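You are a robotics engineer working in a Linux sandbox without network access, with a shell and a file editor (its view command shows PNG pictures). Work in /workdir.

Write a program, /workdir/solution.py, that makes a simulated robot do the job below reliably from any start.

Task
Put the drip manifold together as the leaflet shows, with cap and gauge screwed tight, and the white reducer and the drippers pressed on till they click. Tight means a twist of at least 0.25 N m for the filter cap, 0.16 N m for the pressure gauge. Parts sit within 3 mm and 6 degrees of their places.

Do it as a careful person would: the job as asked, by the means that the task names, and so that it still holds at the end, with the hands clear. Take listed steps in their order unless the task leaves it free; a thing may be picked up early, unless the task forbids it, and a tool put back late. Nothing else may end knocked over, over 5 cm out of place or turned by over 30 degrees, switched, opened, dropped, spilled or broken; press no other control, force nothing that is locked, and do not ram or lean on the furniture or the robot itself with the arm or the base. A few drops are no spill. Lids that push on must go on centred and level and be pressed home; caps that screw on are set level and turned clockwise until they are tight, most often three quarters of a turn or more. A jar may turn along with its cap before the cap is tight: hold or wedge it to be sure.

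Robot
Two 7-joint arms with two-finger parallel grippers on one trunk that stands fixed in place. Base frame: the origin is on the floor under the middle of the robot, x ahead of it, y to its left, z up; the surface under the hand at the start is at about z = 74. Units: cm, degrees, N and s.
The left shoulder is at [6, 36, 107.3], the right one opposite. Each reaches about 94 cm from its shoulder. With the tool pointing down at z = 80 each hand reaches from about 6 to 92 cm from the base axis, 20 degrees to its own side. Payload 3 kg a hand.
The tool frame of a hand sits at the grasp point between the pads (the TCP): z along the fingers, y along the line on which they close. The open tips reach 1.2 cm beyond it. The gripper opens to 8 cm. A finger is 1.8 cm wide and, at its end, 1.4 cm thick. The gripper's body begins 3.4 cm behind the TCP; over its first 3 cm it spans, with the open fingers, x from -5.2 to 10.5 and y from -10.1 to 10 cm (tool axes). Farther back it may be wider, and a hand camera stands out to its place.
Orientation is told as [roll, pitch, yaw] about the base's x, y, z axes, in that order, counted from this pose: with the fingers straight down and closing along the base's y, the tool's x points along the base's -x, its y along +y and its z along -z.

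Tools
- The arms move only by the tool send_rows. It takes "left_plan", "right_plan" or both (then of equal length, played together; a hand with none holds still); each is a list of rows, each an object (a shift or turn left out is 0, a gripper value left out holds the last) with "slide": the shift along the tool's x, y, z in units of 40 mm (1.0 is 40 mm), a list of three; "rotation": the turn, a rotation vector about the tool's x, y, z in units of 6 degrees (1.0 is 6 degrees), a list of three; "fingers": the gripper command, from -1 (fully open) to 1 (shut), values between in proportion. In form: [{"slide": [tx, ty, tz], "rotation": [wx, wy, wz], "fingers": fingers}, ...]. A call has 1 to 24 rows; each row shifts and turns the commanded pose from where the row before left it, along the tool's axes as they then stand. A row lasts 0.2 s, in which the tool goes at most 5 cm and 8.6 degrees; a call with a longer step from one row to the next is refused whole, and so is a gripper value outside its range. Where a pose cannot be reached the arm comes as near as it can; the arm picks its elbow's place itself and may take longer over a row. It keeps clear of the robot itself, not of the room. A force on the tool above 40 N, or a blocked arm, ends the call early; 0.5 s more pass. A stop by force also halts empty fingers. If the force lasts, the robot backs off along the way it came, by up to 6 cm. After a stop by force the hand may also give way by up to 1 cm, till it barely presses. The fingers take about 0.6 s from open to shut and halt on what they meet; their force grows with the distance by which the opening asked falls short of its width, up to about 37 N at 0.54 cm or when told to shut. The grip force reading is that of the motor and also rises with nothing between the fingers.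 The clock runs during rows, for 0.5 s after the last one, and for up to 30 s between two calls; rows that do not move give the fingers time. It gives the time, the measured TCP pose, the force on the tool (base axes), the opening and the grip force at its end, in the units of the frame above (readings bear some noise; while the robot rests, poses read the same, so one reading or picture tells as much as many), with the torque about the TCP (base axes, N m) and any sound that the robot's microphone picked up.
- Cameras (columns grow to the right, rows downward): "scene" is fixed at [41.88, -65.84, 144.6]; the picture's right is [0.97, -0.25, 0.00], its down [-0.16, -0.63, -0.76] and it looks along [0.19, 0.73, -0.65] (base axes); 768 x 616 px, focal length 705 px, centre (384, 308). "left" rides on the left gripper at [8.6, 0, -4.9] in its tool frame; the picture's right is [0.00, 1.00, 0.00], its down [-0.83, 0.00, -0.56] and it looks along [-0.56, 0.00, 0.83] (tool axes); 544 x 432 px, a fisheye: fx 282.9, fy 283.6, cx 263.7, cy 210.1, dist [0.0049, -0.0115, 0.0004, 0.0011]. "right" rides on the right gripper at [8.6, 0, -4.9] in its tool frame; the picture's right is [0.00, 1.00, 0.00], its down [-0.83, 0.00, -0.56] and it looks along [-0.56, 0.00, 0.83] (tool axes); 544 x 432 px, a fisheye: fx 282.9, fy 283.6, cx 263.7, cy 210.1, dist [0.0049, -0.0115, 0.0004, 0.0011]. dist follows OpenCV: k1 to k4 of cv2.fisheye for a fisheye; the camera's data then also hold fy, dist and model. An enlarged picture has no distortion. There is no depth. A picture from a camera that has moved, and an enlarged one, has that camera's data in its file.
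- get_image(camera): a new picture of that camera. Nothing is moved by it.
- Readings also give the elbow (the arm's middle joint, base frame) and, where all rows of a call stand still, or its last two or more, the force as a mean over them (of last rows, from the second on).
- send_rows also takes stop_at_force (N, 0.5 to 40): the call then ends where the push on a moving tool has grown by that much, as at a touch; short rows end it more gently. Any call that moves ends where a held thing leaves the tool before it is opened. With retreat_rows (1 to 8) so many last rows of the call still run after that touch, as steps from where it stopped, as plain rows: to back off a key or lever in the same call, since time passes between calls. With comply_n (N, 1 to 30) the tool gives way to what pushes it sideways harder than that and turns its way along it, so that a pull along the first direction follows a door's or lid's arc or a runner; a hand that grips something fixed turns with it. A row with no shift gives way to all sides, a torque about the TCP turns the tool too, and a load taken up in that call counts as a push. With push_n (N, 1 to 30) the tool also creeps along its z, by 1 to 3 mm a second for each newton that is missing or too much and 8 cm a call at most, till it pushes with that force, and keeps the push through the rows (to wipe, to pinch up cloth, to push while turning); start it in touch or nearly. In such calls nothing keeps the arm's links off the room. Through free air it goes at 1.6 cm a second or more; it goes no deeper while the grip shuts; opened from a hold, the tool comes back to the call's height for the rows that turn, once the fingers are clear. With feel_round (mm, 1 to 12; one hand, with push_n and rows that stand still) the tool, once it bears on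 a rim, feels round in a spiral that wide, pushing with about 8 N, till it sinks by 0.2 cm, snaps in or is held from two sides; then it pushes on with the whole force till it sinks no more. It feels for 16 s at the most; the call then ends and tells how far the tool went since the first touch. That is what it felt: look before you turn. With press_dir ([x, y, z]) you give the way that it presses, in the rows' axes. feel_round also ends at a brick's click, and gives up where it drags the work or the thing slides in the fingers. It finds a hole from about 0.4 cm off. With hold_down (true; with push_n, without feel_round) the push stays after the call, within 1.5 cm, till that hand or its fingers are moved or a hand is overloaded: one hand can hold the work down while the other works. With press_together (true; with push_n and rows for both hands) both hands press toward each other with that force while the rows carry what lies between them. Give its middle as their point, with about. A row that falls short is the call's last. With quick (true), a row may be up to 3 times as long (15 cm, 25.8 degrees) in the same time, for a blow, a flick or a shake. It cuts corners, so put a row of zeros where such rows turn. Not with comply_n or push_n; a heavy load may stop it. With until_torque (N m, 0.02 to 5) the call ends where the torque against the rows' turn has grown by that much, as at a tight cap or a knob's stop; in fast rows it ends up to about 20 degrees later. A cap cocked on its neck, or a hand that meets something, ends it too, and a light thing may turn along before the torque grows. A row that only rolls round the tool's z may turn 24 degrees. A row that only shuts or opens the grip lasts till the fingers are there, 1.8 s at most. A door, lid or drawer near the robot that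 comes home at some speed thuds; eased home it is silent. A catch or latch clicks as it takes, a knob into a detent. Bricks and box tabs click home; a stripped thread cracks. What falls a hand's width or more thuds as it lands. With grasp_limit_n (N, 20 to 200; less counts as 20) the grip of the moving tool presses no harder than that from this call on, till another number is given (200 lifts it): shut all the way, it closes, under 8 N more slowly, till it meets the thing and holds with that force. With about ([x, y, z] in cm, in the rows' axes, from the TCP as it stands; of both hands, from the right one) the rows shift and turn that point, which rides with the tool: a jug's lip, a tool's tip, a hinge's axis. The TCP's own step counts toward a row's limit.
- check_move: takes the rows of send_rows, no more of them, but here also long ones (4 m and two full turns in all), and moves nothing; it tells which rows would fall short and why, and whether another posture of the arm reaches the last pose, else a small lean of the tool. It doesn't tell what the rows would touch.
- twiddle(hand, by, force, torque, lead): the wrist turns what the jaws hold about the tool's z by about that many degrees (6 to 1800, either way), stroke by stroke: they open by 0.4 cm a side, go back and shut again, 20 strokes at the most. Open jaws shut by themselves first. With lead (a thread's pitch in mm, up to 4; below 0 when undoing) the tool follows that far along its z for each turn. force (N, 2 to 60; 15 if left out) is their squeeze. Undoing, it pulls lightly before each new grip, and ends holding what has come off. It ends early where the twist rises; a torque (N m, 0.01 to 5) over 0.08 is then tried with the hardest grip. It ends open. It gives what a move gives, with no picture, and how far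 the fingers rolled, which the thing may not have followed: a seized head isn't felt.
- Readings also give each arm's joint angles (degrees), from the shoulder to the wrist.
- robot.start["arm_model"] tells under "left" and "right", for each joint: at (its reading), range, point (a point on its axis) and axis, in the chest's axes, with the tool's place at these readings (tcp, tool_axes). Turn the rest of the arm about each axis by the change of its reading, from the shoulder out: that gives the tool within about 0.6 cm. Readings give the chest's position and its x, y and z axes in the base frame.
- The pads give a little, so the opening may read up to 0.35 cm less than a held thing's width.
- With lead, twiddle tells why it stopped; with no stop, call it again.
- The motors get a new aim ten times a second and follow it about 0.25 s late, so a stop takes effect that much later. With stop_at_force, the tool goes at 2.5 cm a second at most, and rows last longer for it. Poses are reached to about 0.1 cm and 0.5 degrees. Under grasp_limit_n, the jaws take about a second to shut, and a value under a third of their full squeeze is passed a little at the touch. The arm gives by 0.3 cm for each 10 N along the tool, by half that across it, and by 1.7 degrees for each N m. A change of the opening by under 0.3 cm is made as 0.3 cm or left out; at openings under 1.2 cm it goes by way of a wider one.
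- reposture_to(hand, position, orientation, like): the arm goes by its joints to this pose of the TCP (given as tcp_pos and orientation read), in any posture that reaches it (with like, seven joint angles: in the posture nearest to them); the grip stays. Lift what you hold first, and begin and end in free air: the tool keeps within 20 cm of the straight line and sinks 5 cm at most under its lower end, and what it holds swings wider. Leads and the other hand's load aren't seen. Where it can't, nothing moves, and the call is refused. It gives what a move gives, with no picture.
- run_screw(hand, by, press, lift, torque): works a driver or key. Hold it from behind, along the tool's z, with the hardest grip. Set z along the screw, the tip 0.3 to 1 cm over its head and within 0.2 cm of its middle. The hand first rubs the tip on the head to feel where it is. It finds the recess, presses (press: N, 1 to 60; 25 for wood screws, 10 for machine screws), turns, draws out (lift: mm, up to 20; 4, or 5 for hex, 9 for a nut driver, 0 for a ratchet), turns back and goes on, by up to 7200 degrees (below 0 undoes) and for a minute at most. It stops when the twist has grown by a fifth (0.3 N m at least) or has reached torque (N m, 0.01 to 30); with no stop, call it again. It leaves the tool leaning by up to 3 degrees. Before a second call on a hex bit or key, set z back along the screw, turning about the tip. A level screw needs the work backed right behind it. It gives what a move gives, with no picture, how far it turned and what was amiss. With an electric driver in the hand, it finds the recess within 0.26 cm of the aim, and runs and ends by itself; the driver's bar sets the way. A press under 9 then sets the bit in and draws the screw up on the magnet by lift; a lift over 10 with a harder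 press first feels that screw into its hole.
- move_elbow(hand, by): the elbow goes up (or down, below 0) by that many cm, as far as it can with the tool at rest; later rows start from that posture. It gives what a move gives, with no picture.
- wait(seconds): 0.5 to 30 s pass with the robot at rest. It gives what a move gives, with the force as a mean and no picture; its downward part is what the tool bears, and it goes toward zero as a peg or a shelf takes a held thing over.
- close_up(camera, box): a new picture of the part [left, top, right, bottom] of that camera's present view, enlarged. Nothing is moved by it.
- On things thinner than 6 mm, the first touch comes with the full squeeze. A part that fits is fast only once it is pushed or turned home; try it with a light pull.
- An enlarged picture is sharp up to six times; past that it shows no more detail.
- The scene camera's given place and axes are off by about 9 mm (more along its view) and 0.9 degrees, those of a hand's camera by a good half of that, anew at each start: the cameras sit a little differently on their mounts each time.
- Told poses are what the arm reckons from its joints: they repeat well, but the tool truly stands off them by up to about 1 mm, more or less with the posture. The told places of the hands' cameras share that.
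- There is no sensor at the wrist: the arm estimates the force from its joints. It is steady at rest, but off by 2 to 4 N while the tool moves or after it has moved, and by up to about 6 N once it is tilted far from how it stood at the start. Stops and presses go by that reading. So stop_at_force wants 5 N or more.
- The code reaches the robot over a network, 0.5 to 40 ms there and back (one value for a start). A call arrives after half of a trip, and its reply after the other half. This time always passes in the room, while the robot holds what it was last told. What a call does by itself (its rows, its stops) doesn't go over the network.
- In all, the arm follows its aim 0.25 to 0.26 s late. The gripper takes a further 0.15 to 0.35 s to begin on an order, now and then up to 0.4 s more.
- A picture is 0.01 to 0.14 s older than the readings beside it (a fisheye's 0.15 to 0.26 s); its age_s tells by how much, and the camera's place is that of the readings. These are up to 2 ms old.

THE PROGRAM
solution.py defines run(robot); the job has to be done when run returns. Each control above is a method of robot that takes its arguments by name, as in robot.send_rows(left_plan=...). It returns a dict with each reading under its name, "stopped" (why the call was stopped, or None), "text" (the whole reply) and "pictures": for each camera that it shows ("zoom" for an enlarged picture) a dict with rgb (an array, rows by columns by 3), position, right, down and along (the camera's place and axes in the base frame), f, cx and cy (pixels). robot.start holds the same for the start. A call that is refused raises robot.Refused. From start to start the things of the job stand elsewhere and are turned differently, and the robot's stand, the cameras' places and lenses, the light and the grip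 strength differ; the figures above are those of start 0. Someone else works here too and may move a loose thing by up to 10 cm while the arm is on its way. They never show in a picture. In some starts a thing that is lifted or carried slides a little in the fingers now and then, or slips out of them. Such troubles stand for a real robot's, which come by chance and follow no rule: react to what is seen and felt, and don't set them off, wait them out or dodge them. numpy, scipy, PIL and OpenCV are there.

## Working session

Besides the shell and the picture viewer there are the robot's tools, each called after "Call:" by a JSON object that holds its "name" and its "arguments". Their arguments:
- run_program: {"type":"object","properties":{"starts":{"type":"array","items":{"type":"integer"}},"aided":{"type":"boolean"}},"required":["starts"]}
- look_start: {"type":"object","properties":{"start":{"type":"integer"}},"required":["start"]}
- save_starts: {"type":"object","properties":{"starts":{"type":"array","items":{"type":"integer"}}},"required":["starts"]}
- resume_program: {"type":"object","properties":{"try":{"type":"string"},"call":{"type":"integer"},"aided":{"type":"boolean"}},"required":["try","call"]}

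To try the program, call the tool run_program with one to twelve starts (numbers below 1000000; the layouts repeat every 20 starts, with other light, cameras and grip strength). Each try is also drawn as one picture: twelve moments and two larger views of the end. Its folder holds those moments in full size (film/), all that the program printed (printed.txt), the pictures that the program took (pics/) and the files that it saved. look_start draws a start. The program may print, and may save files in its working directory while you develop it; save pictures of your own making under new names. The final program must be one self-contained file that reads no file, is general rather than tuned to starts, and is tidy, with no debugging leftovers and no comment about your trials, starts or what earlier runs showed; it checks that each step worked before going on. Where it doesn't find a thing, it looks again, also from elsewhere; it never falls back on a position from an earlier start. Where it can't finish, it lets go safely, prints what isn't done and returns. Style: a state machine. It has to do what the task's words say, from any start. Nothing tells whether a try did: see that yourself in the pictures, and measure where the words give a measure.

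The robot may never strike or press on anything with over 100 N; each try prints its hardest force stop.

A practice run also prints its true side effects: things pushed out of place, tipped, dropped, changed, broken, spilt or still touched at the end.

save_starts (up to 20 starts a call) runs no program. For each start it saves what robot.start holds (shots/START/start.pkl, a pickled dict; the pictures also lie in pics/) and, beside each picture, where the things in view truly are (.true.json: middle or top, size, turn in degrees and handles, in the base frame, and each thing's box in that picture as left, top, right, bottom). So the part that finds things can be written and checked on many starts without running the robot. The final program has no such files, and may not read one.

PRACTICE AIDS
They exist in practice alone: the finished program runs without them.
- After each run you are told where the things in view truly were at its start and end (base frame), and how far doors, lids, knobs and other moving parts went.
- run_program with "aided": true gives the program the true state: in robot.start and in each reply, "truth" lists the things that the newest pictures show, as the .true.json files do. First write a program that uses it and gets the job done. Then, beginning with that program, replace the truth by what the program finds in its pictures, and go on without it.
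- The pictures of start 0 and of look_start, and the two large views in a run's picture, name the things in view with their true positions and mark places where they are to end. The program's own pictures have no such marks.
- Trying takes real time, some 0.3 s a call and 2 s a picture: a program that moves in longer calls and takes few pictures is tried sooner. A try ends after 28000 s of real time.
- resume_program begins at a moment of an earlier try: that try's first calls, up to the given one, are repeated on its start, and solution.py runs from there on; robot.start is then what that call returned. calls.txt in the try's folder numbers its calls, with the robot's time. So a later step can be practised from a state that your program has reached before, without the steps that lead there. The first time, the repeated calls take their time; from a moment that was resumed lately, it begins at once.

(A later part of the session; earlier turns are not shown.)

```bash
cd /workdir; cat src/60_plan.py
```

```text
# ---------------------------------------------------------------- the leaflet's steps, and planning

State = enum.Enum("State", "SURVEY CALIBRATE MAP SEARCH CHOOSE LOOK PICK SET_DOWN HAND_OVER BRING "
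                           "LET_GO LAY LEVEL SCREW UNSCREW PRESS CHECK REGRIP RECOVER FINISH DONE")

# place: of the fitted part's middle, in the manifold's frame; entry and touch: the heights above it at which
# the part is still free and at which it first bears; then: the state that fastens it; torque: what is tight.
Step = namedtuple("Step", "kind place entry touch then torque", defaults=[0.0])
STEPS = [Step(FILTER, (0, HOUSING_Y, 7.0), 4.6, 0.0, State.LET_GO),
         Step(SEAL, (0, HOUSING_Y, 6.65), 4.6, 3.7, State.LAY),
         Step(CAP, (0, HOUSING_Y, 8.8), 3.6, 0.6, State.SCREW, 0.25),
         Step(GAUGE, (0, STUD_Y, 7.0), 1.6, 0.6, State.SCREW, 0.16),
         Step(REDUCER, (0, NIPPLE_Y, 8.5), 2.5, 0.17, State.PRESS),
         *(Step(kind, SOCKETS[socket] + 0.65 * EZ, 1.9, 0.2, State.PRESS) for kind, socket in
           ((RED, 0), (RED, 4), (GREEN, 2), (GREEN, 3), (YELLOW, 1), (YELLOW, 5)))]

HOVER = 3.5
APPROACH = 2.5
HOLD_TILTS = (0, -8, -16, -24, 8, 16, 24)
MEETING = (48.0, 0.0)
NARROWEST_V = 83.0
SEAL_WALL = 2.14
GOOD_GRASP, IMPOSSIBLE = 5.0, 60.0
DICE = np.random.default_rng(0)
Seat = namedtuple("Seat", "cost hand tilt yaws")
Grasp = namedtuple("Grasp", "cost hand part pose width span then seat x", defaults=[None, None])


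def cheapest(options, judge):
    """The best of (cost, ...) options; judge gives one with its full cost, which is no lower, or None."""
    best = None
    for option in sorted(options, key=lambda option: option[0]):
        if best and option[0] >= best[0]:
            break
        judged = judge(option)
        if judged and (not best or judged[0] < best[0]):
            best = judged
    return best


def crowding(gap):
    """A cost for having little room."""
    return 1 / min(gap, 0.8) - 1 / 0.8


def usual_hold(kind, tilt):
    """The part's frame in the tool's, when it is held for fitting."""
    if kind is SEAL:
        return Frame((0, SEAL_WALL, kind.grips.hold), aim(0, tilt)).inverse()
    return Frame((0, 0, kind.grips.hold), aim(0, tilt)).inverse()


def tilt_of(held):
    """0 for a part that is held from its outlet end, -90 crosswise, -180 from its inlet end."""
    return (math.degrees(math.atan2(held.axis[0], -held.axis[2])) + 270) % 360 - 270


def seat_pose(hand, step, held, yaw, height):
    """The tool pose that holds the part upright, this high above its place."""
    axes = swing(aim(yaw) @ held.axis, EZ) @ aim(yaw)
    return Frame(hand.manifold(step.place) + height * EZ - axes @ held.p, axes)


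def open_width(kind):
    """An opening that frees a fitted part."""
    return 1.6 if kind is SEAL else 2 * max(r for r, _, high in kind.drums if high > kind.grips.hold - 1.2) + 0.8


def holds_for_fitting(hand, kind):
    return -0.45 < hand.width - (open_width(kind) - 0.8) < 0.3


def plan_seat(hand, step, held, solids):
    """The yaw at which the hand can fit the part; for screwing, the longest clockwise run of yaws."""
    middle = hand.bearing(hand.manifold(step.place)) - 45 * hand.side
    lowest = step.entry if step.then is State.LAY else 0.0
    costs = {}
    for yaw in middle + np.arange(140, -141, -10):
        low, high = (seat_pose(hand, step, held, yaw, height) for height in (lowest, step.entry + APPROACH))
        if hand.reaches(low) and hand.reaches(high):
            gap = hand_room(low, open_width(step.kind), solids, ample=0.8)
            if gap > 0.1:
                costs[yaw] = hand.strain(low) + crowding(gap) + abs(yaw - middle - 30 * hand.side) / 150
    tilt = tilt_of(held)
    if step.then is State.SCREW:
        good = [yaw for yaw in costs if costs[yaw] < 5]
        runs = [[yaw for _, yaw in run] for _, run in
                itertools.groupby(enumerate(good), lambda item: round(item[1] - middle + 10 * item[0]))]
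        seats = [Seat(abs(tilt) / 4 + np.mean([costs[yaw] for yaw in run]) + 30 / len(run), hand, tilt, run)
                 for run in runs if len(run) > 4]
    else:
        seats = [Seat(abs(tilt) / 4 + cost, hand, tilt, [yaw]) for yaw, cost in costs.items()]
    return min(seats, key=lambda seat: seat.cost, default=None)


def plan_seats(hands, step, solids):
    seats = [plan_seat(hand, step, usual_hold(step.kind, tilt), solids) for hand in hands for tilt in HOLD_TILTS]
    return [seat for seat in seats if seat]


def plan_levelling(hand, step, seen, solids):
    """The hand's poses across a seal that hangs askew: as it hangs, and when it is level at its place."""
    options = []
    for yaw, tilt in itertools.product(range(0, 360, 10), HOLD_TILTS):
        hold = Frame(R=aim(yaw, tilt)).slid((0, 0, -0.65))
        poses = [Frame(seen.p, swing(EZ, seen.axis)) @ hold, Frame(hand.manifold(step.place)) @ hold]
        tried = [poses[0], poses[0].moved(HOVER * EZ), poses[1].moved(0.9 * EZ)]
        if all(hand.reaches(pose) and hand_room(pose, 6.2, solids) > 0.05 for pose in tried):
            leaning = sum(angle_between(pose.axis, -EZ) ** 2 for pose in poses) / 200
            options.append((leaning + 20 * abs(poses[0].R[2, 1]) + hand.strain(poses[0]), poses))
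    return min(options, key=lambda option: option[0], default=(0, None))[1]


def on_post(part):
    return part.kind is SEAL and part.frame.p[2] > TABLE + 1.9 and abs(part.frame.axis[2]) > 0.97


def fitting_grasps(part, seat):
    """For a part that stands: the hand that fits it takes it as it will hold it there."""
    if part.frame.axis[2] > 0.97 and not on_post(part):
        hold = usual_hold(part.kind, seat.tilt).inverse()
        for yaw in range(0, 360, 15):
            pose = Frame(part.frame.p, swing(EZ, part.frame.axis) @ turn(EZ, yaw)) @ hold
            yield Grasp(seat.cost, seat.hand, part, pose, 0, 0, State.BRING, seat)


def passing_grasps(part, seat):
    """For a part that lies or stands on its head: the other hand takes it by its inlet end."""
    axis = part.frame.axis
    if part.kind is SEAL or axis[2] > 0.4:
        return
    yaws = range(0, 360, 15) if axis[2] < -0.97 else [heading(axis)]
    for yaw, tilt in itertools.product(yaws, (0, 15, 30, 42) if axis[2] < -0.4 else (0, -12, 12)):
        pose = Frame(part.frame((0, 0, part.kind.grips.handle - (axis[2] > -0.4) * abs(tilt) / 50)), aim(yaw, tilt))
        opening = -seat.tilt - tilt_of(pose.inverse() @ part.frame)
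        if opening > NARROWEST_V:
            cost = seat.cost + abs(tilt) / (15 if axis[2] < -0.4 else 5) + abs(opening - 90) / 20
            yield Grasp(cost, seat.hand.other, part, pose, 0, 0, State.HAND_OVER, seat)


def seal_grasps(part, hand):
    """To move the seal: across it while it is on its post, else by its wall."""
    up = swing(EZ, part.frame.axis * np.sign(part.frame.axis[2]))
    for yaw in range(0, 360, 15):
        out = up @ turn(EZ, yaw) @ EY
        ways = [(0, (0, 0, SEAL.grips.handle), aim(yaw))] if on_post(part) else [
            (abs(tilt) / 8 + 8 * max(0, -out[2]), SEAL_WALL * out + SEAL.grips.hold * EZ, aim(yaw + flip, tilt))
            for flip in (0, 180) for tilt in (0, -15, 15, -28)]
        for cost, offset, axes in ways:
            yield Grasp(cost, hand, part, Frame(part.frame.p + offset, axes), 0, 0, State.SET_DOWN)


def straddle(part, pose):
    """The pose shifted so that the part is midway between the fingers, and the part's width there."""
    q = pose.local(part.frame(part.kind.skin))
    between = q[(abs(q[:, 0]) < 0.95) & (q[:, 2] < 2.5), 1]
    if not len(between):
        return pose, 0.0
    return pose.slid((0, (between.max() + between.min()) / 2, 0)), np.ptp(between)


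def off_ground(part, pose, width, clear):
    """The pose drawn back till the fingertips clear what the part rests on."""
    ground = part.frame(part.kind.skin)[:, 2].min()
    ground = ground if ground > TABLE + 0.6 and not on_post(part) else TABLE
    back = max(0, ground + clear - pose(finger_skin(round(width, 1)))[:, 2].min()) / -pose.axis[2]
    return pose.slid((0, 0, -back))


def judge_grasp(grasp, solids):
    """The grasp with its opening and its full cost; None if it can't be made."""
    hand, part, pose = grasp.hand, grasp.part, grasp.pose
    if hand.overreach(pose) or hand.overreach(pose.moved(HOVER * EZ)):
        return None
    if part.kind is SEAL and not on_post(part):
        span, widths, clear = 0.6, (1.6, 1.25), 0.05
    else:
        (pose, span), clear, solids = straddle(part, pose), 0.2, solids + part.solids()
        widths = [width for width in span + np.array([2.0, 1.3, 0.85, 0.6]) if 1.2 < width < 8]
    judged = []
    for width in widths:
        raised = off_ground(part, pose, width, clear)
        gap = hand_room(raised, width, solids, ample=0.8)
        if gap > 0.1:
            cost = grasp.cost + crowding(gap) + hand.strain(raised) - 0.05 * (width - widths[0])
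            judged.append(grasp._replace(cost=cost, pose=raised, width=width, span=span))
    return min(judged, key=lambda grasp: grasp.cost, default=None)


def free_grasp(hand, part, solids, x):
    """Any hold that serves to move the part; its cost is over IMPOSSIBLE if it can't be made.

    x holds the tool's yaw, tilt and lean, its shifts along its x, y and z, and the opening to spare.
    """
    yaw, tilt, lean, along, aside, back, spare = x
    kind, standing = part.kind, abs(part.frame.axis[2]) > 0.97
    ends = part.frame(np.outer(kind.ends, EZ))
    spot = ends[ends[:, 2].argmax()] - 0.8 * EZ if standing else part.frame((0, 0, kind.grips.waist))
    pose, span = straddle(part, Frame(spot + turn(EZ, yaw) @ (along, 0, 0), aim(yaw, tilt, lean)))
    width = float(np.clip(span + spare + 2 * abs(aside), 1.25, 8))
    pose = off_ground(part, pose.slid((0, aside, -back)), width, 0.2)
    axis = pose.local(np.linspace(*ends, 30))
    edge = abs(axis[:, 0]).min()
    depth = axis[abs(axis[:, 0]) < edge + 0.4, 2].min() + 0.6 * standing
    skew = math.degrees(math.asin(min(1, abs(part.frame.axis @ pose.R[:, 1]))))
    gap = hand_room(pose, width, solids + part.solids(), ample=0.8)
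    for closing in (span, (span + width) / 2):
        gap = room(pose(finger_skin(round(closing, 1))), solids, gap)
    cost = np.interp(skew, (0, 25, 45, 57, 70, 90), (0, 2.5, 4, 7, 3.5, 2)) + abs(tilt) / 10 + abs(lean) / 4
    cost += abs(along) + 1.5 * abs(aside) + 6 * edge + 6 * max(0, depth - 0.5)
    cost += crowding(max(gap, 0.1)) + hand.strain(pose)
    excess = np.maximum(0, [4 * (0.1 - gap), 4 * (edge - 0.45), 4 * (depth - 1.15), 0.3 - span,
                            span + 2 * abs(aside) + 0.3 - width, hand.overreach(pose, 0.6)]).sum()
    cost = IMPOSSIBLE + 100 * excess + cost / 10 if excess else cost
    return Grasp(cost, hand, part, pose, width, span, State.SET_DOWN, x=x)


def plan_move(hands, part, solids, former=None):
    """The best grasp by which to move the part, or None: a plain one or the former one, else one searched for."""
    if part.kind is SEAL:
        return cheapest([grasp for hand in hands for grasp in seal_grasps(part, hand)],
                        lambda grasp: judge_grasp(grasp, solids))
    solids = [solid for solid in solids if solid.distance(part.frame.p) < 20]
    slacks = {hand: hand.slack(Frame(part.frame.p, aim())) for hand in hands}
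    hands = [hand for hand in hands if slacks[hand] > min(2, max(slacks.values()) - 3)]
    tried = [free_grasp(hand, part, solids, (yaw, 0, 0, 0, 0, 0, spare)) for hand in hands
             for yaw in heading(part.frame.axis) + np.arange(0, 360, 15) for spare in (1.4, 0.7)]
    enough = GOOD_GRASP
    if former and former.x is not None:
        tried.append(free_grasp(former.hand, part, solids, former.x))
        enough = max(enough, former.cost + 2)
    best = min(tried, key=lambda grasp: grasp.cost)
    for sector, fair in ((120, 13), (30, 21), (20, IMPOSSIBLE)):
        for hand, twist in itertools.product(hands, range(-195, 165, sector)):
            if best.cost < enough:
                return best
            yaw = hand.bearing(part.frame.p) - 45 * hand.side + twist
            bounds = [(yaw, yaw + sector), (-30, 55), (-22, 22), (-2.3, 2.3), (-3, 3), (0, 1), (0.5, 2)]
            x = differential_evolution(lambda x: free_grasp(hand, part, solids, x).cost, bounds, popsize=7,
                                       maxiter=36, seed=DICE, polish=False, tol=0, recombination=0.9).x
            best = min(best, free_grasp(hand, part, solids, x), key=lambda grasp: grasp.cost)
        enough = max(enough, fair)
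    return best if best.cost < IMPOSSIBLE else None


def plan_grasp(hands, parts, seats, bench, detour, former=None):
    """The best way to take one of the parts toward a seat: straight, passed on, or, at a cost, moved first."""
    solids = {part: bench.solids(part) for part in parts}
    options = [grasp for part in parts for seat in seats
               for grasp in (*fitting_grasps(part, seat), *passing_grasps(part, seat)) if grasp.hand in hands]
    direct = cheapest(options, lambda grasp: judge_grasp(grasp, solids[grasp.part]))
    detour += min((seat.cost for seat in seats), default=0)
    if direct and direct.cost < detour:
        return direct
    moved = min(filter(None, (plan_move(hands, part, solids[part], former) for part in parts)),
                key=lambda grasp: grasp.cost, default=None)
    return direct if not moved or direct and direct.cost < moved.cost + detour else moved


def plan_set_down(hand, axes, width, solids, picker):
    """A pose that sets the load down in the open, turned so that the picker, and best both hands, can take it."""
    kind, held = hand.load.kind, hand.held
    axis = axes @ held.axis
    rise = math.degrees(math.asin(np.clip(axis[2], -1, 1)))
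    rises = [rest.rise for rest in kind.rests + kind.tumbles] + [-90] * (kind in (SEAL, FILTER))
    rise = min(rises, key=lambda other: abs(other - rise))
    rested = Frame(R=swing(axis, turn(EZ, heading(axis)) @ turn(EY, -rise) @ EX) @ axes)
    lying = abs(rise) < 80

    def judge(option):
        cost, spot, share, yaw = option
        level = turn(EZ, yaw - heading(axis)) @ blend(Frame(R=axes), rested, share).R
        depth = min((hand.load_skin() @ level[2]).min(), (finger_skin(round(width, 1)) @ level[2]).min() - 0.08)
        pose = Frame((*(spot - level @ held.p)[:2], TABLE - depth), level)
        if hand.reaches(pose, 3) and hand_room(pose, width, solids) > 0.5:
            for taker in (hand, hand.other):
                taken = Frame(spot, aim(yaw if lying else taker.bearing(spot)))
                cost += (20 if taker is picker else 2) * (taker.strain(taken) > 1 or not taker.reaches(taken))
            return cost + hand.strain(pose) + gap_between(Frame(R=level), Frame(R=hand.pose.R))[1] / 200, pose

    spots = level_grid((53, 0), (9, 30), 3.0, TABLE + 1).reshape(-1, 3)
    gaps = np.min([solid.distance(spots) for solid in solids], axis=0)
    costs = 2 * np.maximum(0, 10 - gaps) + np.linalg.norm(spots - hand.pose.p, axis=1) / 12
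    costs += np.maximum(0, abs(spots[:, 1] - (10 * picker.side if picker else 0)) - 16) / 3
    options = [(costs[i] + 20 * (1 - share) + lying * abs(yaw) / 60, spots[i], share, yaw)
               for i in np.argsort(costs)[:10] if gaps[i] > 4.5
               for share in (1, 0.75, 0.5, 0.25, 0) for yaw in range(-180, 180, 15)]
    best = cheapest(options, judge)


def plan_meeting(giver, tilt, solids):
    """The giver's pose and the taker's axes for passing the load on, the two hands in a V."""
    kind = giver.load.kind
    half = -(tilt + tilt_of(giver.held)) / 2
    axes = aim(90 * giver.side, -half)
    for z in np.arange(TABLE + 7, TABLE + 30):
        pose = Frame((*MEETING, z), aim(-90 * giver.side, -half))
        taking = Frame((pose @ giver.held)((0, 0, kind.grips.hold)), axes)
        if min(hand_room(pose, 6.0, solids, giver.load_skin()), hand_room(taking, 6.0, solids)) > 2.5:
            break
    return pose, axes


def plan_route(hand, goal, width, solids):
    """Poses that lead clear of the solids to the goal, no higher than need be; None if there is no way."""
    start, load = hand.order, hand.load_skin()
    need = min(2.0 if hand.load else 1.2, min(hand_room(pose, width, solids, load) for pose in (start, goal)) - 0.1)

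    def lifted(pose, z, back):
        via = Frame((*pose.p[:2], max(z, pose.p[2])), pose.R)
        inward = unit((hand.shoulder - pose.p) * (1, 1, 0))
        via = via.moved(back * inward)
        return via.moved(inward * np.clip(min(2.0, hand.slack(pose)) - hand.slack(via), 0, 10) * 1.1)

    low = min(start.p[2], goal.p[2])
    ways = [(rise + 1.5 * back + 3 * early, rise, back, early) for rise in (0, 2, 4, 6, 9, 12, 16, 22, 28)
            for back in (0, 6, 14) for early in range(3 if back else 1)]
    for _, rise, back, early in sorted(ways):
        z = low + rise
        vias = [lifted(start, z, 0), lifted(start, z, back), lifted(goal, z, back), lifted(goal, z, 0), goal]
        vias = vias[:3] + vias[4:] if early == 1 else vias[1:] if early == 2 else vias
        goals = []
        for via in vias:
            if max(gap_between(via, goals[-1] if goals else start)) > 0.3 or via is goal:
                goals.append(via)
        poses = hand.through(goals, 1.5, 7.5)
        if all(hand.reaches(pose, 0.3) or max(gap_between(pose, start)) < 8 for pose in poses[::2]):
            if all(hand_room(pose, width, solids, load, need + 0.1) > need for pose in poses):
                return goals
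    return None


def plan_viewpoints(hand, target, points, solids, yaw=None):
    """Poses from which the hand's camera sees the points best, from different sides."""
    bearing, scored = hand.bearing(target), []
    for swerve, tilt, distance in itertools.product(range(-120, 121, 30), (15, 32, 0, -15), (20, 25, 31)):
        pose = facing(target, bearing + swerve, tilt, distance)
        if hand.reaches(pose, 2) and pose.p[2] > TABLE + 9:
            hidden = 1 - in_sight(pose(hand.mount.p), points, solids).mean()
            turning = abs(wrap(bearing + swerve - (bearing if yaw is None else yaw)))
            scored.append((12 * hidden + abs(tilt - 15) / 20 + distance / 8 + turning / 120 + hand.strain(pose), pose))
    chosen = []
    for _, pose in sorted(scored, key=lambda item: item[0]):
        eye = pose(CAMERA.p)
        if all(np.linalg.norm(eye - other(CAMERA.p)) > 9 for other in chosen) and hand_room(pose, 8.0, solids) > 2:
            chosen.append(pose)
            yield pose
```

```bash
cd /workdir; sed -n 1,330p src/70_job.py
```

```text
# ---------------------------------------------------------------- the job

SURVEY_POSES = [((56, 17, 108), 0, 12), ((52, 42, 106), 0, 18), ((73, 40, 106), -25, 0)]
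NOOKS = [(8, -3), (7, 12), (6, 25), (3, -22), (-1, -9), (-9, 6), (18, -24), (14, 38), (-14, -34), (-16, 44)]
SETBACKS_PER_STEP = 12
THREAD = 1080.0


class Progress:
    """How the present step has gone so far."""

    def __init__(self):
        self.setbacks, self.moves, self.retries = 0.0, 0, 0
        self.errand, self.turned, self.felt, self.sighting = None, 0.0, False, None


class Job:
    """The state machine: each state is the method of its name, and gives the next state."""

    def __init__(self, robot):
        self.rig, self.bench = Rig(robot), Bench(step.kind for step in STEPS)
        self.steps, self.progress = list(STEPS), Progress()
        self.views, self.judged = [], []
        self.seats, self.grasp, self.hand, self.seat = [], None, None, None
        self.troubles = (Trouble, robot.Refused)
        for hand in self.rig.hands:
            hand.gain = colour_gain(View(robot.start["pictures"][hand.name], hand))
            self.views.append(self.rig.view(hand, robot.start["pictures"][hand.name]))

    @property
    def step(self):
        return self.steps[0]

    def run(self):
        state = State.SURVEY
        while state is not State.DONE:
            try:
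                log('==', state.name, self.step.kind.name if self.steps else '')  #DEV
                state = getattr(self, state.name.lower())()
            except self.troubles as trouble:
                print("trouble in %s: %s" % (state.name, trouble))
                self.progress.setbacks += 1
                state = State.RECOVER
            if self.progress.setbacks > SETBACKS_PER_STEP and state is not State.DONE:
                state = State.FINISH

    # ---- getting about

    def obstacles(self, hand):
        return self.bench.solids() + hand.other.solids(1.0)

    def travel(self, hand, goal, width=None):
        """Go round what is in the way; the fingers go to the width meanwhile, if there is room for that."""
        solids, wider = self.obstacles(hand), max(hand.width, width or 0)
        roomy = width and min(hand_room(pose, wider, solids) for pose in (hand.order, goal)) > 1
        if width and not roomy and width < hand.width:
            self.rig.grip(hand, width)
        goals = plan_route(hand, goal, wider if roomy else hand.width, solids)
        if not goals:
            hand.mishaps.append(goal)
            raise Trouble("the %s hand has no free way" % hand.name)
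        self.rig.move(hand, *goals, width=width if roomy else None)
        if width and abs(hand.width - width) > 0.35:
            self.rig.grip(hand, width)

    def park(self, hand):
        if gap_between(hand.pose, hand.park)[0] > 1:
            self.travel(hand, hand.park, None if hand.load else 8.0)
        self.rig.untwist(hand)

    def take_over(self, hand):
        """This hand works next; the other one keeps out of its way."""
        self.hand, self.bench.manifold = hand, hand.manifold or self.bench.manifold
        self.park(hand.other)

    # ---- finding things

    def survey(self):
        """Look at the whole table with both hands."""
        if self.bench.manifold:
            for hand in self.rig.hands:
                self.park(hand)
        shift = (-3.0, 2.0, 1.5) * np.array(self.progress.setbacks % 3)
        for place, yaw, tilt in SURVEY_POSES:
            self.move_both(place + shift, yaw, tilt)
            self.views += [self.rig.look(hand) for hand in self.rig.hands]
        self.move_both(self.rig.left.park.p)
        return State.MAP if all(hand.manifold for hand in self.rig.hands) else State.CALIBRATE

    def move_both(self, place, yaw=0.0, tilt=0.0):
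        """High over the table, bring the left hand to this pose and the right one to its mirror image."""
        goals = {hand: Frame(np.multiply(place, (1, hand.side, 1)), aim(yaw * hand.side, tilt))
                 for hand in self.rig.hands}
        stopped = self.rig.send({hand: hand.through([goal]) + [goal] * 3 for hand, goal in goals.items()}, width=8.0)
        if stopped:
            raise Trouble(stopped)

    def calibrate(self):
        """Find the manifold; its sockets then tell each hand where its camera sits and where the manifold is."""
        likeness, manifold = max((match_sockets(view, (70, -5), (20, 34), range(-16, 17, 4), 0.2)
                                  for view in self.views), key=lambda found: found[0])
        log('manifold %.2f' % likeness, manifold.p)  #DEV
        if likeness < 0.45:
            raise Trouble("the manifold is not in sight")
        self.bench.manifold = manifold
        self.bench.find_slabs(self.views)
        for hand in self.rig.hands:
            self.take_over(hand)
            marks, target, solids = [], manifold(SOCKET_TOP * EZ), self.obstacles(hand)
            for swerve, tilt in ((-60, 5), (0, 18), (60, 5)):
                poses = (facing(target, hand.bearing(target) + swerve * (1 - k / 40), tilt - k, 24 + k / 2)
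                         for k in range(int(self.progress.setbacks), 40))
                for pose in poses:
                    if hand.reaches(pose, 1.5) and pose.p[2] > TABLE + 17 and hand_room(pose, 8.0, solids) > 2.5:
                        self.travel(hand, pose)
                        marks += socket_marks(self.rig.zoom(hand, manifold(corners((-5, -7, 5), (5, 7, 6)))), manifold)
                        self.views += [self.rig.look(hand)] if swerve else []
                        break
            if len(marks) < 10:
                raise Trouble("the sockets don't show clearly")
            mount, manifold, _ = solve_mount(marks, [], manifold)
            pads = pad_marks([view for view in self.views if view.hand is hand], mount)
            mount, manifold, misfit = solve_mount(marks, pads, manifold)
            log('calibrated', len(marks), len(pads), manifold.p, mount.p, round(misfit, 3))  #DEV
            if misfit > 0.03:
                raise Trouble("the views of the sockets don't agree")
            hand.mount, hand.manifold = mount, manifold
        self.bench.find_slabs(self.views)
        return State.MAP

    def map(self):
        self.bench.find_loose(self.views)
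        self.bench.loose = [part for part in self.bench.loose if part.support]
        self.views = []
        return State.CHOOSE

    def search(self):
        """Look closely into the nooks in which the survey may miss a part."""
        kind = self.step.kind
        self.bench.fallen.add(kind)
        for x, y in NOOKS:
            spot = self.bench.manifold((x, y, 1))
            hand = max(self.rig.hands, key=lambda hand: hand.slack(Frame(spot, aim())))
            self.take_over(hand)
            points = spot + corners((-2, -4, 0), (2, 4, 0.5))
            for pose in itertools.islice(plan_viewpoints(hand, spot, points, self.obstacles(hand)), 1):
                self.travel(hand, pose, 8.0)
                self.bench.find_loose([self.rig.look(hand)], (spot[:2], (18, 18)))
            if self.bench.of_kind(kind):
                return State.CHOOSE
        self.progress.setbacks += 3
        raise Trouble("no %s is to be found" % kind.name)

    def choose(self):
        """Settle which part is taken next, by which hand and how."""
        if not self.steps:
            return State.FINISH
        if not self.bench.of_kind(self.step.kind):
            return State.SEARCH
        self.seats = plan_seats(self.rig.hands, self.step, self.bench.solids())
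        parts = self.bench.of_kind(self.step.kind) if self.seats else []
        early = next(filter(None, map(self.early_grasp, self.bench.loose)), None)
        self.grasp = early or self.plan(self.rig.hands, parts) or self.make_room(parts)
        log('chosen', self.grasp)  #DEV
        return State.LOOK

    def plan(self, hands, parts, former=None):
        seats = self.seats if all(part.kind is self.step.kind for part in parts) else []
        return plan_grasp(hands, parts, seats, self.bench, 8 + 4 * self.progress.moves, former)

    def early_grasp(self, part):
        """A grasp by which to move the part now, if the parts that may be fitted before it would shut it in."""
        steps = self.steps[:max(i for i, step in enumerate(self.steps) if step.kind is part.kind)]
        added = [solid for step in steps for solid in step.kind.solids(Frame(self.bench.manifold(step.place)))]
        judged = any(np.linalg.norm(part.frame.p - spot) < 1.0 for spot in self.judged)
        if judged or part.kind is SEAL or room(part.frame.p, added, 14) > 13:
            return None
        self.judged.append(part.frame.p)
        later = plan_move(self.rig.hands, part, self.bench.fixed() + added)
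        if later and later.cost < 7:
            return None
        now = plan_move(self.rig.hands, part, self.bench.solids(part), later if later and later.cost > 12 else None)
        return now if now and (not later or later.cost > min(12, now.cost + 2)) else None

    def make_room(self, parts):
        """A grasp on a neighbour that keeps the hands from the parts, or from their place."""
        spots = [part.frame.p for part in parts] or [self.bench.manifold(self.step.place)]
        gaps = {part: min(np.linalg.norm(part.frame.p - spot) for spot in spots)
                for part in self.bench.loose if part not in parts and not on_post(part)}
        for part in sorted(gaps, key=gaps.get):
            grasp = gaps[part] < 12 and plan_move(self.rig.hands, part, self.bench.solids(part))
            if grasp:
                return grasp
        self.progress.setbacks += 3
        raise Trouble("no hand can get at the %s" % self.step.kind.name)

    def look(self):
        """See the chosen part and what lies round it from close by, and plan the grasp anew."""
        hand, known = self.grasp.hand, self.grasp.part
        kind, views, found = known.kind, [], []
        self.take_over(hand)
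        poses = plan_viewpoints(hand, known.frame.p, known.frame(kind.skin[::7]),
                                self.bench.solids(known) + hand.other.solids(1.0), tool_yaw(self.grasp.pose))
        for pose in itertools.islice(poses, 3):
            self.travel(hand, pose, 8.0)
            views.append(self.rig.look(hand))
            self.bench.find_loose(views, (known.frame.p[:2], (14, 14)))
            found = [part for part in self.bench.of_kind(kind) if part.support]
            if found:
                break
        if not found:
            self.lose(kind, "is no longer where it was")
        part = min(found, key=lambda part: np.linalg.norm(part.frame.p - known.frame.p))
        self.bench.refit_rack(views[-1])
        self.sharpen(hand, part)
        if np.linalg.norm(part.frame.p - known.frame.p) > 1.0:
            self.progress.setbacks += 0.25
            return State.CHOOSE
        self.grasp = self.plan([hand], [part], self.grasp)
        log('planned', self.grasp)  #DEV
        if not self.grasp:
            raise Trouble("the %s hand can't get at the %s" % (hand.name, kind.name))
        return State.PICK

    def sharpen(self, hand, part):
        """Correct the part's frame from an enlarged picture; False if the part should show but doesn't."""
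        view = self.rig.zoom(hand, part.kind.box(part.frame, 0.9), self.bench.solids(part))
        if view.shows(part.frame(part.kind.skin)).mean() < 0.45:
            log('hidden')  #DEV
            return True
        support, frame = locate_resting(part.kind, part.frame, [view], 0.2, (0.3, 0.2, 0.12, 0.08, 0.05), 0.5)
        log('sharpen %.2f' % support, frame.p - part.frame.p, 'turn %.1f' % angle_between(frame.axis, part.frame.axis), frame.p, frame.axis)  #DEV
        if support < 0.4 or np.linalg.norm(frame.p - part.frame.p) > 0.6:
            return False
        part.frame = frame
        return True

    # ---- handling a part

    def pick(self):
        """Take the part, and make sure by the opening that the fingers hold it as planned."""
        rig, grasp = self.rig, self.grasp
        hand, part, before = grasp.hand, grasp.part, grasp.part.frame
        self.travel(hand, grasp.pose.moved(HOVER * EZ), grasp.width)
        if not self.sharpen(hand, part):
            self.progress.setbacks += 0.5
            return State.LOOK
        turned = turn(EZ, heading(part.frame.axis) - heading(before.axis) if abs(before.axis[2]) < 0.9 else 0)
        pose = Frame((*part.frame.p[:2], before.p[2]) + turned @ (grasp.pose.p - before.p), turned @ grasp.pose.R)
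        if on_post(part):
            pose.p[2] = TABLE + SEAL.rests[0].height + SEAL.grips.handle
        rig.move(hand, pose.moved((HOVER - 0.6) * EZ))
        if rig.feel(hand, pose, force=7, step=0.5) > 0.3:
            hand.mishaps.append(pose)
            raise Trouble("the fingers met something on the way to the %s" % part.kind.name)
        if grasp.then is State.SET_DOWN and part.kind is not SEAL and hand.width > 2:
            rig.narrow(hand)
        rig.shut(hand)
        held = (hand.pose if part.kind is SEAL else straddle(part, hand.pose)[0]).inverse() @ part.frame
        if on_post(part):
            narrowest, widest, held.p[2] = 1.6, 3.0, 1.05
            self.strip_seal(hand, pose)
        elif part.kind is SEAL:
            narrowest, widest, held.p[1] = 0.3, 1.0, math.copysign(SEAL_WALL, held.p[1])
        elif grasp.then is State.SET_DOWN:
            narrowest, widest = 0.3, grasp.span + 0.4
        else:
            thick = part.kind.thickness(part.kind.grips.handle) if grasp.then is State.HAND_OVER else grasp.span
            narrowest, widest = max(0.3, thick - 0.45), thick + 0.3
        if not narrowest < hand.width < widest:
            hand.mishaps.append(pose)
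            rig.release(hand, grasp.width)
            self.bench.astray = True
            raise Trouble("the fingers missed the %s" % part.kind.name)
        hand.load, hand.held, self.seat, self.progress.errand = part, held, grasp.seat, grasp.then
        self.bench.loose.remove(part)
        rig.move(hand, pose.moved(HOVER * EZ), step=1.2)
        return grasp.then

    def strip_seal(self, hand, pose):
        """Draw the pinched seal slowly up till the fingertips are just over the boss of its post; there it folds."""
        for over in (0.08, 0.12, 0.3):
            goal = Frame((*pose.p[:2], TABLE + BOSS_TOP + FINGERTIP + over), pose.R)
            self.rig.send({hand: hand.through([goal], 0.15) + [goal] * 4}, free=False)
            self.rig.wait(0.7)
            log('strip', hand)  #DEV
            if hand.width < 3.0:
                break

    def set_down(self):
        """Put the load where there is room for a better grasp."""
        hand = self.hand
        part, picker = hand.load, None
        if part.kind is self.step.kind and self.seats:
            fitter = min(self.seats, key=lambda seat: seat.cost).hand
            picker = fitter if part.kind is SEAL or (hand.pose @ hand.held).axis[2] > 0.9 else fitter.other
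        width = 6.2 if part.kind is SEAL and hand.width > 1.0 else min(8.0, max(1.6, hand.width + 1.5))
        pose = plan_set_down(hand, hand.pose.R, width, self.obstacles(hand), picker)
        if not pose:
            raise Trouble("there is no room to set the %s down" % part.kind.name)
        self.travel(hand, pose.moved(1.5 * EZ))
        self.rig.feel(hand, pose.moved(-0.03 * EZ), step=0.35)
        part.frame = hand.pose @ hand.held
        self.rig.release(hand, width)
        self.bench.loose.append(part)
        self.progress.moves += part.kind is self.step.kind
        self.progress.setbacks += 0.5
        self.rig.move(hand, hand.pose.moved((HOVER + 1) * EZ), step=1.5)
        return State.CHOOSE

    def see_load(self, holder, viewer):
        """How the part lies in the holder's fingers by now, or None if it doesn't show."""
        view = self.rig.zoom(viewer, holder.load.kind.box(holder.pose @ holder.held, 1.2))
        support, held = find_in_hand(holder, view.screened(viewer.fingers()))
        log('in hand' if holder is viewer else 'by taker', '%.2f' % support, held.p - holder.held.p, 'turn %.1f' % angle_between(held.axis, holder.held.axis), held.p, held.axis)  #DEV
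        return held if support > 0.4 else None

    def hand_over(self):
        """The other hand looks at the part and takes it along its axis; if it has turned, the hands meet anew."""
        rig, giver, taker = self.rig, self.hand, self.hand.other
        part, kind, width = giver.load, giver.load.kind, open_width(giver.load.kind) + 0.6
        seats = [seat for seat in self.seats
                 if seat.hand is taker and -seat.tilt - tilt_of(giver.held) > NARROWEST_V - 4]
        if not seats:
            return State.SET_DOWN
        self.seat = min(seats, key=lambda seat: seat.cost)
        meeting, axes = plan_meeting(giver, self.seat.tilt, self.bench.solids())
        self.travel(giver, meeting)

        def taking(back):
```

```bash
cd /workdir; sed -n 331,640p src/70_job.py
```

```text
            frame = giver.pose @ giver.held
            along = swing(axes @ usual_hold(kind, self.seat.tilt).axis, frame.axis) @ axes
            return Frame(frame((0, 0, kind.grips.hold)), along).slid((0, 0, -back))

        self.travel(taker, taking(6 + kind.ends[1]), width)
        rig.move(taker, taking(2.5 + kind.ends[1]), step=2.5)
        rig.check_load(giver)
        expected, seen = giver.held, self.see_load(giver, taker)
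        if not seen:
            raise Trouble("the %s doesn't show to the other hand" % kind.name)
        giver.held = seen
        gap = hand_room(taking(0), width, giver.solids())
        log('gap between hands %.2f' % gap)  #DEV
        if angle_between(seen.axis, expected.axis) > 7 or gap < -0.2:
            self.progress.setbacks += 0.5
            rig.move(taker, taker.pose.slid((0, 0, -6)), step=2.5)
            self.park(taker)
            return State.HAND_OVER if angle_between(seen.axis, expected.axis) > 7 else State.SET_DOWN
        rig.move(taker, taking(2.4), step=1.5)
        if rig.feel(taker, taking(0), force=7, step=0.5) > 0.35:
            raise Trouble("the hands met before the %s was between the fingers" % kind.name)
        frame = giver.pose @ giver.held
        rig.shut(taker)
        if not holds_for_fitting(taker, kind):
            rig.grip(taker, width)
            rig.check_load(giver)
            raise Trouble("the other hand missed the %s" % kind.name)
        taker.load, taker.held, giver.load = part, taker.pose.inverse() @ frame, None
        taker.held.p[1], self.progress.errand = 0, State.BRING
        rig.grip(giver, giver.width + 2.2)
        rig.move(giver, giver.pose.slid((0, 0, -8)), step=2)
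        self.take_over(taker)
        return State.BRING

    def bring(self):
        """Set the part on its place, till it bears; if it meets a rim, try a little along the camera's view."""
        rig, hand, step = self.rig, self.hand, self.step
        for farther in (0.0, 0.25, -0.25):
            seat = self.seat = plan_seat(hand, step, hand.held, self.bench.solids()) or self.seat
            self.travel(hand, seat_pose(hand, step, hand.held, seat.yaws[0], step.entry + APPROACH))
            seen = self.see_load(hand, hand) or hand.held
            shift, tilt = np.linalg.norm(seen.p - hand.held.p), angle_between(seen.axis, hand.held.axis)
            slid = shift > 0.2 or tilt > (7 if step.kind is CAP else 3)
            hand.held = seen if slid else blend(hand.held, seen, 0.5)
            held, rig.sounds, self.progress.turned = hand.held.moved(farther * EX), "", 0.0
            rig.move(hand, *(seat_pose(hand, step, held, seat.yaws[0], step.entry + over) for over in (1, 0)), step=1)
            lowest = step.touch - (0.0 if step.then is State.LAY else 0.4)
            rig.feel(hand, seat_pose(hand, step, held, seat.yaws[0], lowest), step=0.35)
            height = self.height(hand)
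            log('bears at %.2f' % height)  #DEV
            if height < step.touch + 0.35:
                hand.held = held
                return step.then
            rig.move(hand, hand.pose.moved((step.entry + APPROACH - height) * EZ), step=1)
        raise Trouble("the %s doesn't go onto its place" % step.kind.name)

    def height(self, hand):
        """How high the held part is above its place."""
        return (hand.pose(hand.held.p) - hand.manifold(self.step.place))[2]

    # ---- fastening a part

    def let_go(self):
        self.rig.release(self.hand, open_width(self.step.kind))
        return State.CHECK

    def lay(self):
        """Let the seal fall round the filter and the neck."""
        self.hand.load = None
        self.rig.grip(self.hand, open_width(SEAL))
        self.rig.wait(0.6)
        return State.CHECK

    def level(self):
        """Take a seal that hangs askew lightly across, lift it off the neck, and let it down level."""
        rig, hand = self.rig, self.hand
        self.progress.setbacks += 2
        poses = plan_levelling(hand, self.step, self.progress.sighting, self.bench.solids())
        if not poses:
            raise Trouble("the hand can't get at the seal")
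        hanging, home = poses
        self.travel(hand, hanging.moved(HOVER * EZ), 6.2)
        rig.feel(hand, hanging)
        rig.grip(hand, 4.7)
        rig.move(hand, home.moved(2.3 * EZ), step=0.3)
        rig.feel(hand, home.moved(0.9 * EZ), step=0.25)
        rig.release(hand, 6.2)
        return State.CHECK

    def screw(self):
        """Turn the part clockwise, stroke by stroke, till it resists with well over the twist asked.

        The grip is so light that it slips before the thread can strip.
        """
        hand, step, progress = self.hand, self.step, self.progress
        resists = tight = False
        while not tight and progress.turned < 3 * THREAD:
            if hand.yaw(hand.pose) < self.seat.yaws[-1] + 25:
                self.grip_anew(0)
            before, due = hand.yaw(hand.pose), THREAD - progress.turned
            if resists:
                resists, twist = False, self.twist()
                tight = twist > 1.25 * step.torque
                if tight:
                    print("the %s resists with %.2f N m" % (step.kind.name, twist))
            else:
                stopped = self.roll(max(self.seat.yaws[-1], before - max(due + 10, 30)), self.height(hand) - 0.25,
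                                    due - 100, free=False, until_torque=0.15 + 1.5 * step.torque)
                resists = bool(stopped) or before - hand.yaw(hand.pose) > due
                log('stroke %.0f total %.0f' % (before - hand.yaw(hand.pose), progress.turned + before - hand.yaw(hand.pose)), hand, (stopped or '')[:70])  #DEV
            progress.turned += max(10, before - hand.yaw(hand.pose))
        self.rig.release(hand, open_width(step.kind))
        return State.CHECK if tight and progress.turned > 270 else State.UNSCREW

    def twist(self):
        """The twist with which the part resists: the mean of a few tries, each against the eased hand's reading."""
        hand, twists = self.hand, []
        for _ in range(4):
            self.roll(hand.yaw(hand.pose) - 5.5, self.height(hand), free=False)
            straining = hand.moment[2]
            self.rig.send({hand: [hand.pose] * 3}, free=False)
            twists.append(straining - hand.moment[2])
        log('twists', np.array(twists), np.mean(twists).round(2), hand)  #DEV
        return np.mean(twists)

    def roll(self, goal, height, quick=math.inf, **options):
        """Turn the hand about the axis of the part's place to this yaw; so many degrees of it may go quickly."""
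        hand = self.hand
        yaws = [hand.yaw(hand.pose)]
        straight = np.allclose([*hand.held.p[:2], *hand.held.axis[:2]], 0)
        while abs(goal - yaws[-1]) > 0.1:
            left, done = abs(goal - yaws[-1]), abs(yaws[-1] - yaws[0])
            sweep = min(left, 20 if straight and 5 < done < quick and left > 24 else 7.5)
            yaws.append(yaws[-1] + math.copysign(sweep, goal - yaws[-1]))
        poses = [seat_pose(hand, self.step, hand.held, yaw, height) for yaw in yaws + yaws[-1:] * 2]
        return self.rig.send({hand: hand.path(hand.order, poses[0]) + poses[1:]}, **options)

    def grip_anew(self, end):
        """Let go of the part on its thread, and take it again at this end of the hand's sweep."""
        hand, step = self.hand, self.step
        self.rig.release(hand, open_width(step.kind))
        hand.held = usual_hold(step.kind, min(HOLD_TILTS, key=lambda tilt: abs(tilt - self.seat.tilt)))
        self.seat = plan_seat(hand, step, hand.held, self.bench.solids()) or self.seat
        self.roll(self.seat.yaws[end], step.touch * np.clip(1 - self.progress.turned / THREAD, 0, 1))
        self.rig.shut(hand)
        if not holds_for_fitting(hand, step.kind):
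            self.rig.release(hand, open_width(step.kind))
            self.lose(step.kind, "is not on its thread")

    def unscrew(self):
        """Take off a part that has jammed or doesn't bite, so that it can be set on afresh."""
        hand, step, progress = self.hand, self.step, self.progress
        progress.setbacks += 3
        progress.turned = min(progress.turned, THREAD)
        while progress.turned > -45:
            self.grip_anew(-1)
            self.rig.shut(hand, 200)
            self.roll(self.seat.yaws[0], self.height(hand) + 0.1, free=False)
            progress.turned -= self.seat.yaws[0] - self.seat.yaws[-1]
        if self.rig.feel(hand, hand.pose.moved(step.entry * EZ), force=8) > 0.3:
            progress.turned = THREAD / 2
            self.rig.release(hand, open_width(step.kind))
            return State.UNSCREW
        hand.load = Part(step.kind, hand.pose @ hand.held)
        self.rig.shut(hand)
        return State.BRING

    def press(self):
        """Push the part down, a little harder each time, till it clicks; with no click, a light pull has to tell."""
        rig, hand = self.rig, self.hand
        rig.shut(hand, 200)
        start, idle, then = hand.order, hand.force[2], State.CHECK
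        for depth in np.arange(0.7, 2.3, 0.25):
            stopped = rig.send({hand: hand.through([start.moved(-depth * EZ)], 0.5)}, free=False)
            log('press %.1f height %.2f' % (depth, self.height(hand)), hand, stopped or '')  #DEV
            if "snap" in rig.sounds or stopped or hand.force[2] - idle > 30:
                break
        if "snap" not in rig.sounds:
            rig.send({hand: [hand.pose]}, free=False)
            if rig.feel(hand, hand.pose.moved(0.6 * EZ), step=0.15) < 0.35:
                print("the %s did not click" % self.step.kind.name)
                self.progress.setbacks += 2
                rig.feel(hand, start, step=0.2)
                then = State.REGRIP
        rig.release(hand, open_width(self.step.kind))
        return then

    def check(self):
        """See that the part sits in its place."""
        rig, hand, step = self.rig, self.hand, self.step
        home, solids = Frame(hand.manifold(step.place)), self.bench.solids()
        rig.move(hand, hand.pose.moved(max(4.0, step.kind.ends[1] + 2) * EZ), step=1.8)
        others = plan_viewpoints(hand, home.p, home(step.kind.skin[::7]), self.obstacles(hand))
        views = []
        for pose in itertools.chain([None], itertools.islice(others, 1)):
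            if pose:
                self.travel(hand, pose, 8.0)
            views.append(rig.zoom(hand, step.kind.box(home, 2.5 if step.kind is SEAL else 1.2), solids))
            support, frame = find_on_seat(step.kind, home, views)
            shift, lean = np.linalg.norm(frame.p - home.p), angle_between(frame.axis, EZ)
            log('check %.2f' % support, frame.p - home.p, 'lean %.1f' % lean)  #DEV
            seen = support > 0.55 and shift < (0.4 if step.kind is FILTER else 0.3) and lean < 6
            if seen or self.progress.felt:
                self.bench.fitted.append(Part(step.kind, home))
                self.steps.pop(0)
                self.progress = Progress()
                return State.CHOOSE
        if step.kind is not SEAL:
            return State.REGRIP
        if support < 0.5:
            self.lose(SEAL, "is not round the neck")
        self.progress.sighting = frame
        return State.LEVEL

    def regrip(self):
        """Take hold afresh of a part that isn't surely fast on its place, and fasten it once more."""
        rig, hand, step = self.rig, self.hand, self.step
        hold = usual_hold(step.kind, self.seat.tilt)
        pose = seat_pose(hand, step, hold, self.seat.yaws[0], 0.0)
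        self.travel(hand, pose.moved((step.kind.ends[1] + 2.5) * EZ), open_width(step.kind))
        rig.feel(hand, pose)
        rig.shut(hand)
        if not holds_for_fitting(hand, step.kind):
            rig.release(hand, open_width(step.kind))
            self.lose(step.kind, "is not on its place")
        hand.load, hand.held, self.progress.felt = Part(step.kind, pose @ hold), hold, True
        return step.then

    # ---- when things go wrong, and the end

    def lose(self, kind, how):
        self.bench.fallen.add(kind)
        self.bench.astray = True
        raise Trouble("the %s %s" % (kind.name, how))

    def withdraw(self):
        """Find out what the hands still hold, and bring them clear, the empty one first."""
        for hand in self.rig.hands:
            hand.order = hand.pose
            if hand.load:
                self.rig.shut(hand)
            if hand.load and hand.width < EMPTY:
                self.bench.fallen.add(hand.load.kind)
                self.bench.astray, hand.load = True, None
        for hand in sorted(self.rig.hands, key=lambda hand: hand.load is not None):
            if self.bench.manifold and gap_between(hand.pose, hand.park)[0] > 1:
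                near = np.linalg.norm(hand.pose.p - hand.other.pose.p) < 15
                self.rig.send({hand: hand.through([hand.pose.moved(-6 * hand.pose.axis if near else HOVER * EZ)], 1.5)})
                self.park(hand)

    def recover(self):
        """Begin the errand anew if a hand still has its part; look afresh if something has fallen or strayed."""
        self.withdraw()
        self.progress.felt = False
        for hand in self.rig.hands:
            if hand.load:
                self.take_over(hand)
                errand, self.progress.retries = self.progress.errand, self.progress.retries + 1
                return errand if self.progress.retries % 3 else State.SET_DOWN
        if self.bench.astray or not all(hand.manifold for hand in self.rig.hands):
            self.bench.astray = False
            return State.SURVEY
        return State.CHOOSE

    def put_away(self):
        for hand in self.rig.hands:
            if hand.load:
                self.take_over(hand)
                self.set_down()

    def stand_back(self):
        if all(not hand.load and gap_between(hand.pose, hand.park)[0] < 1 for hand in self.rig.hands):
            self.move_both((50, 19, 107), 0, 15)

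    def finish(self):
        """Leave the hands empty and clear, and tell what isn't done."""
        for action in (self.withdraw, self.put_away, self.put_away, self.withdraw, self.stand_back):
            try:
                action()
            except self.troubles as trouble:
                print("trouble in FINISH:", trouble)
        left = ", ".join(step.kind.name for step in self.steps)
        print("Not fitted: " + left if left else "The manifold is put together.")
        return State.DONE


def run(robot):
    Job(robot).run()
```

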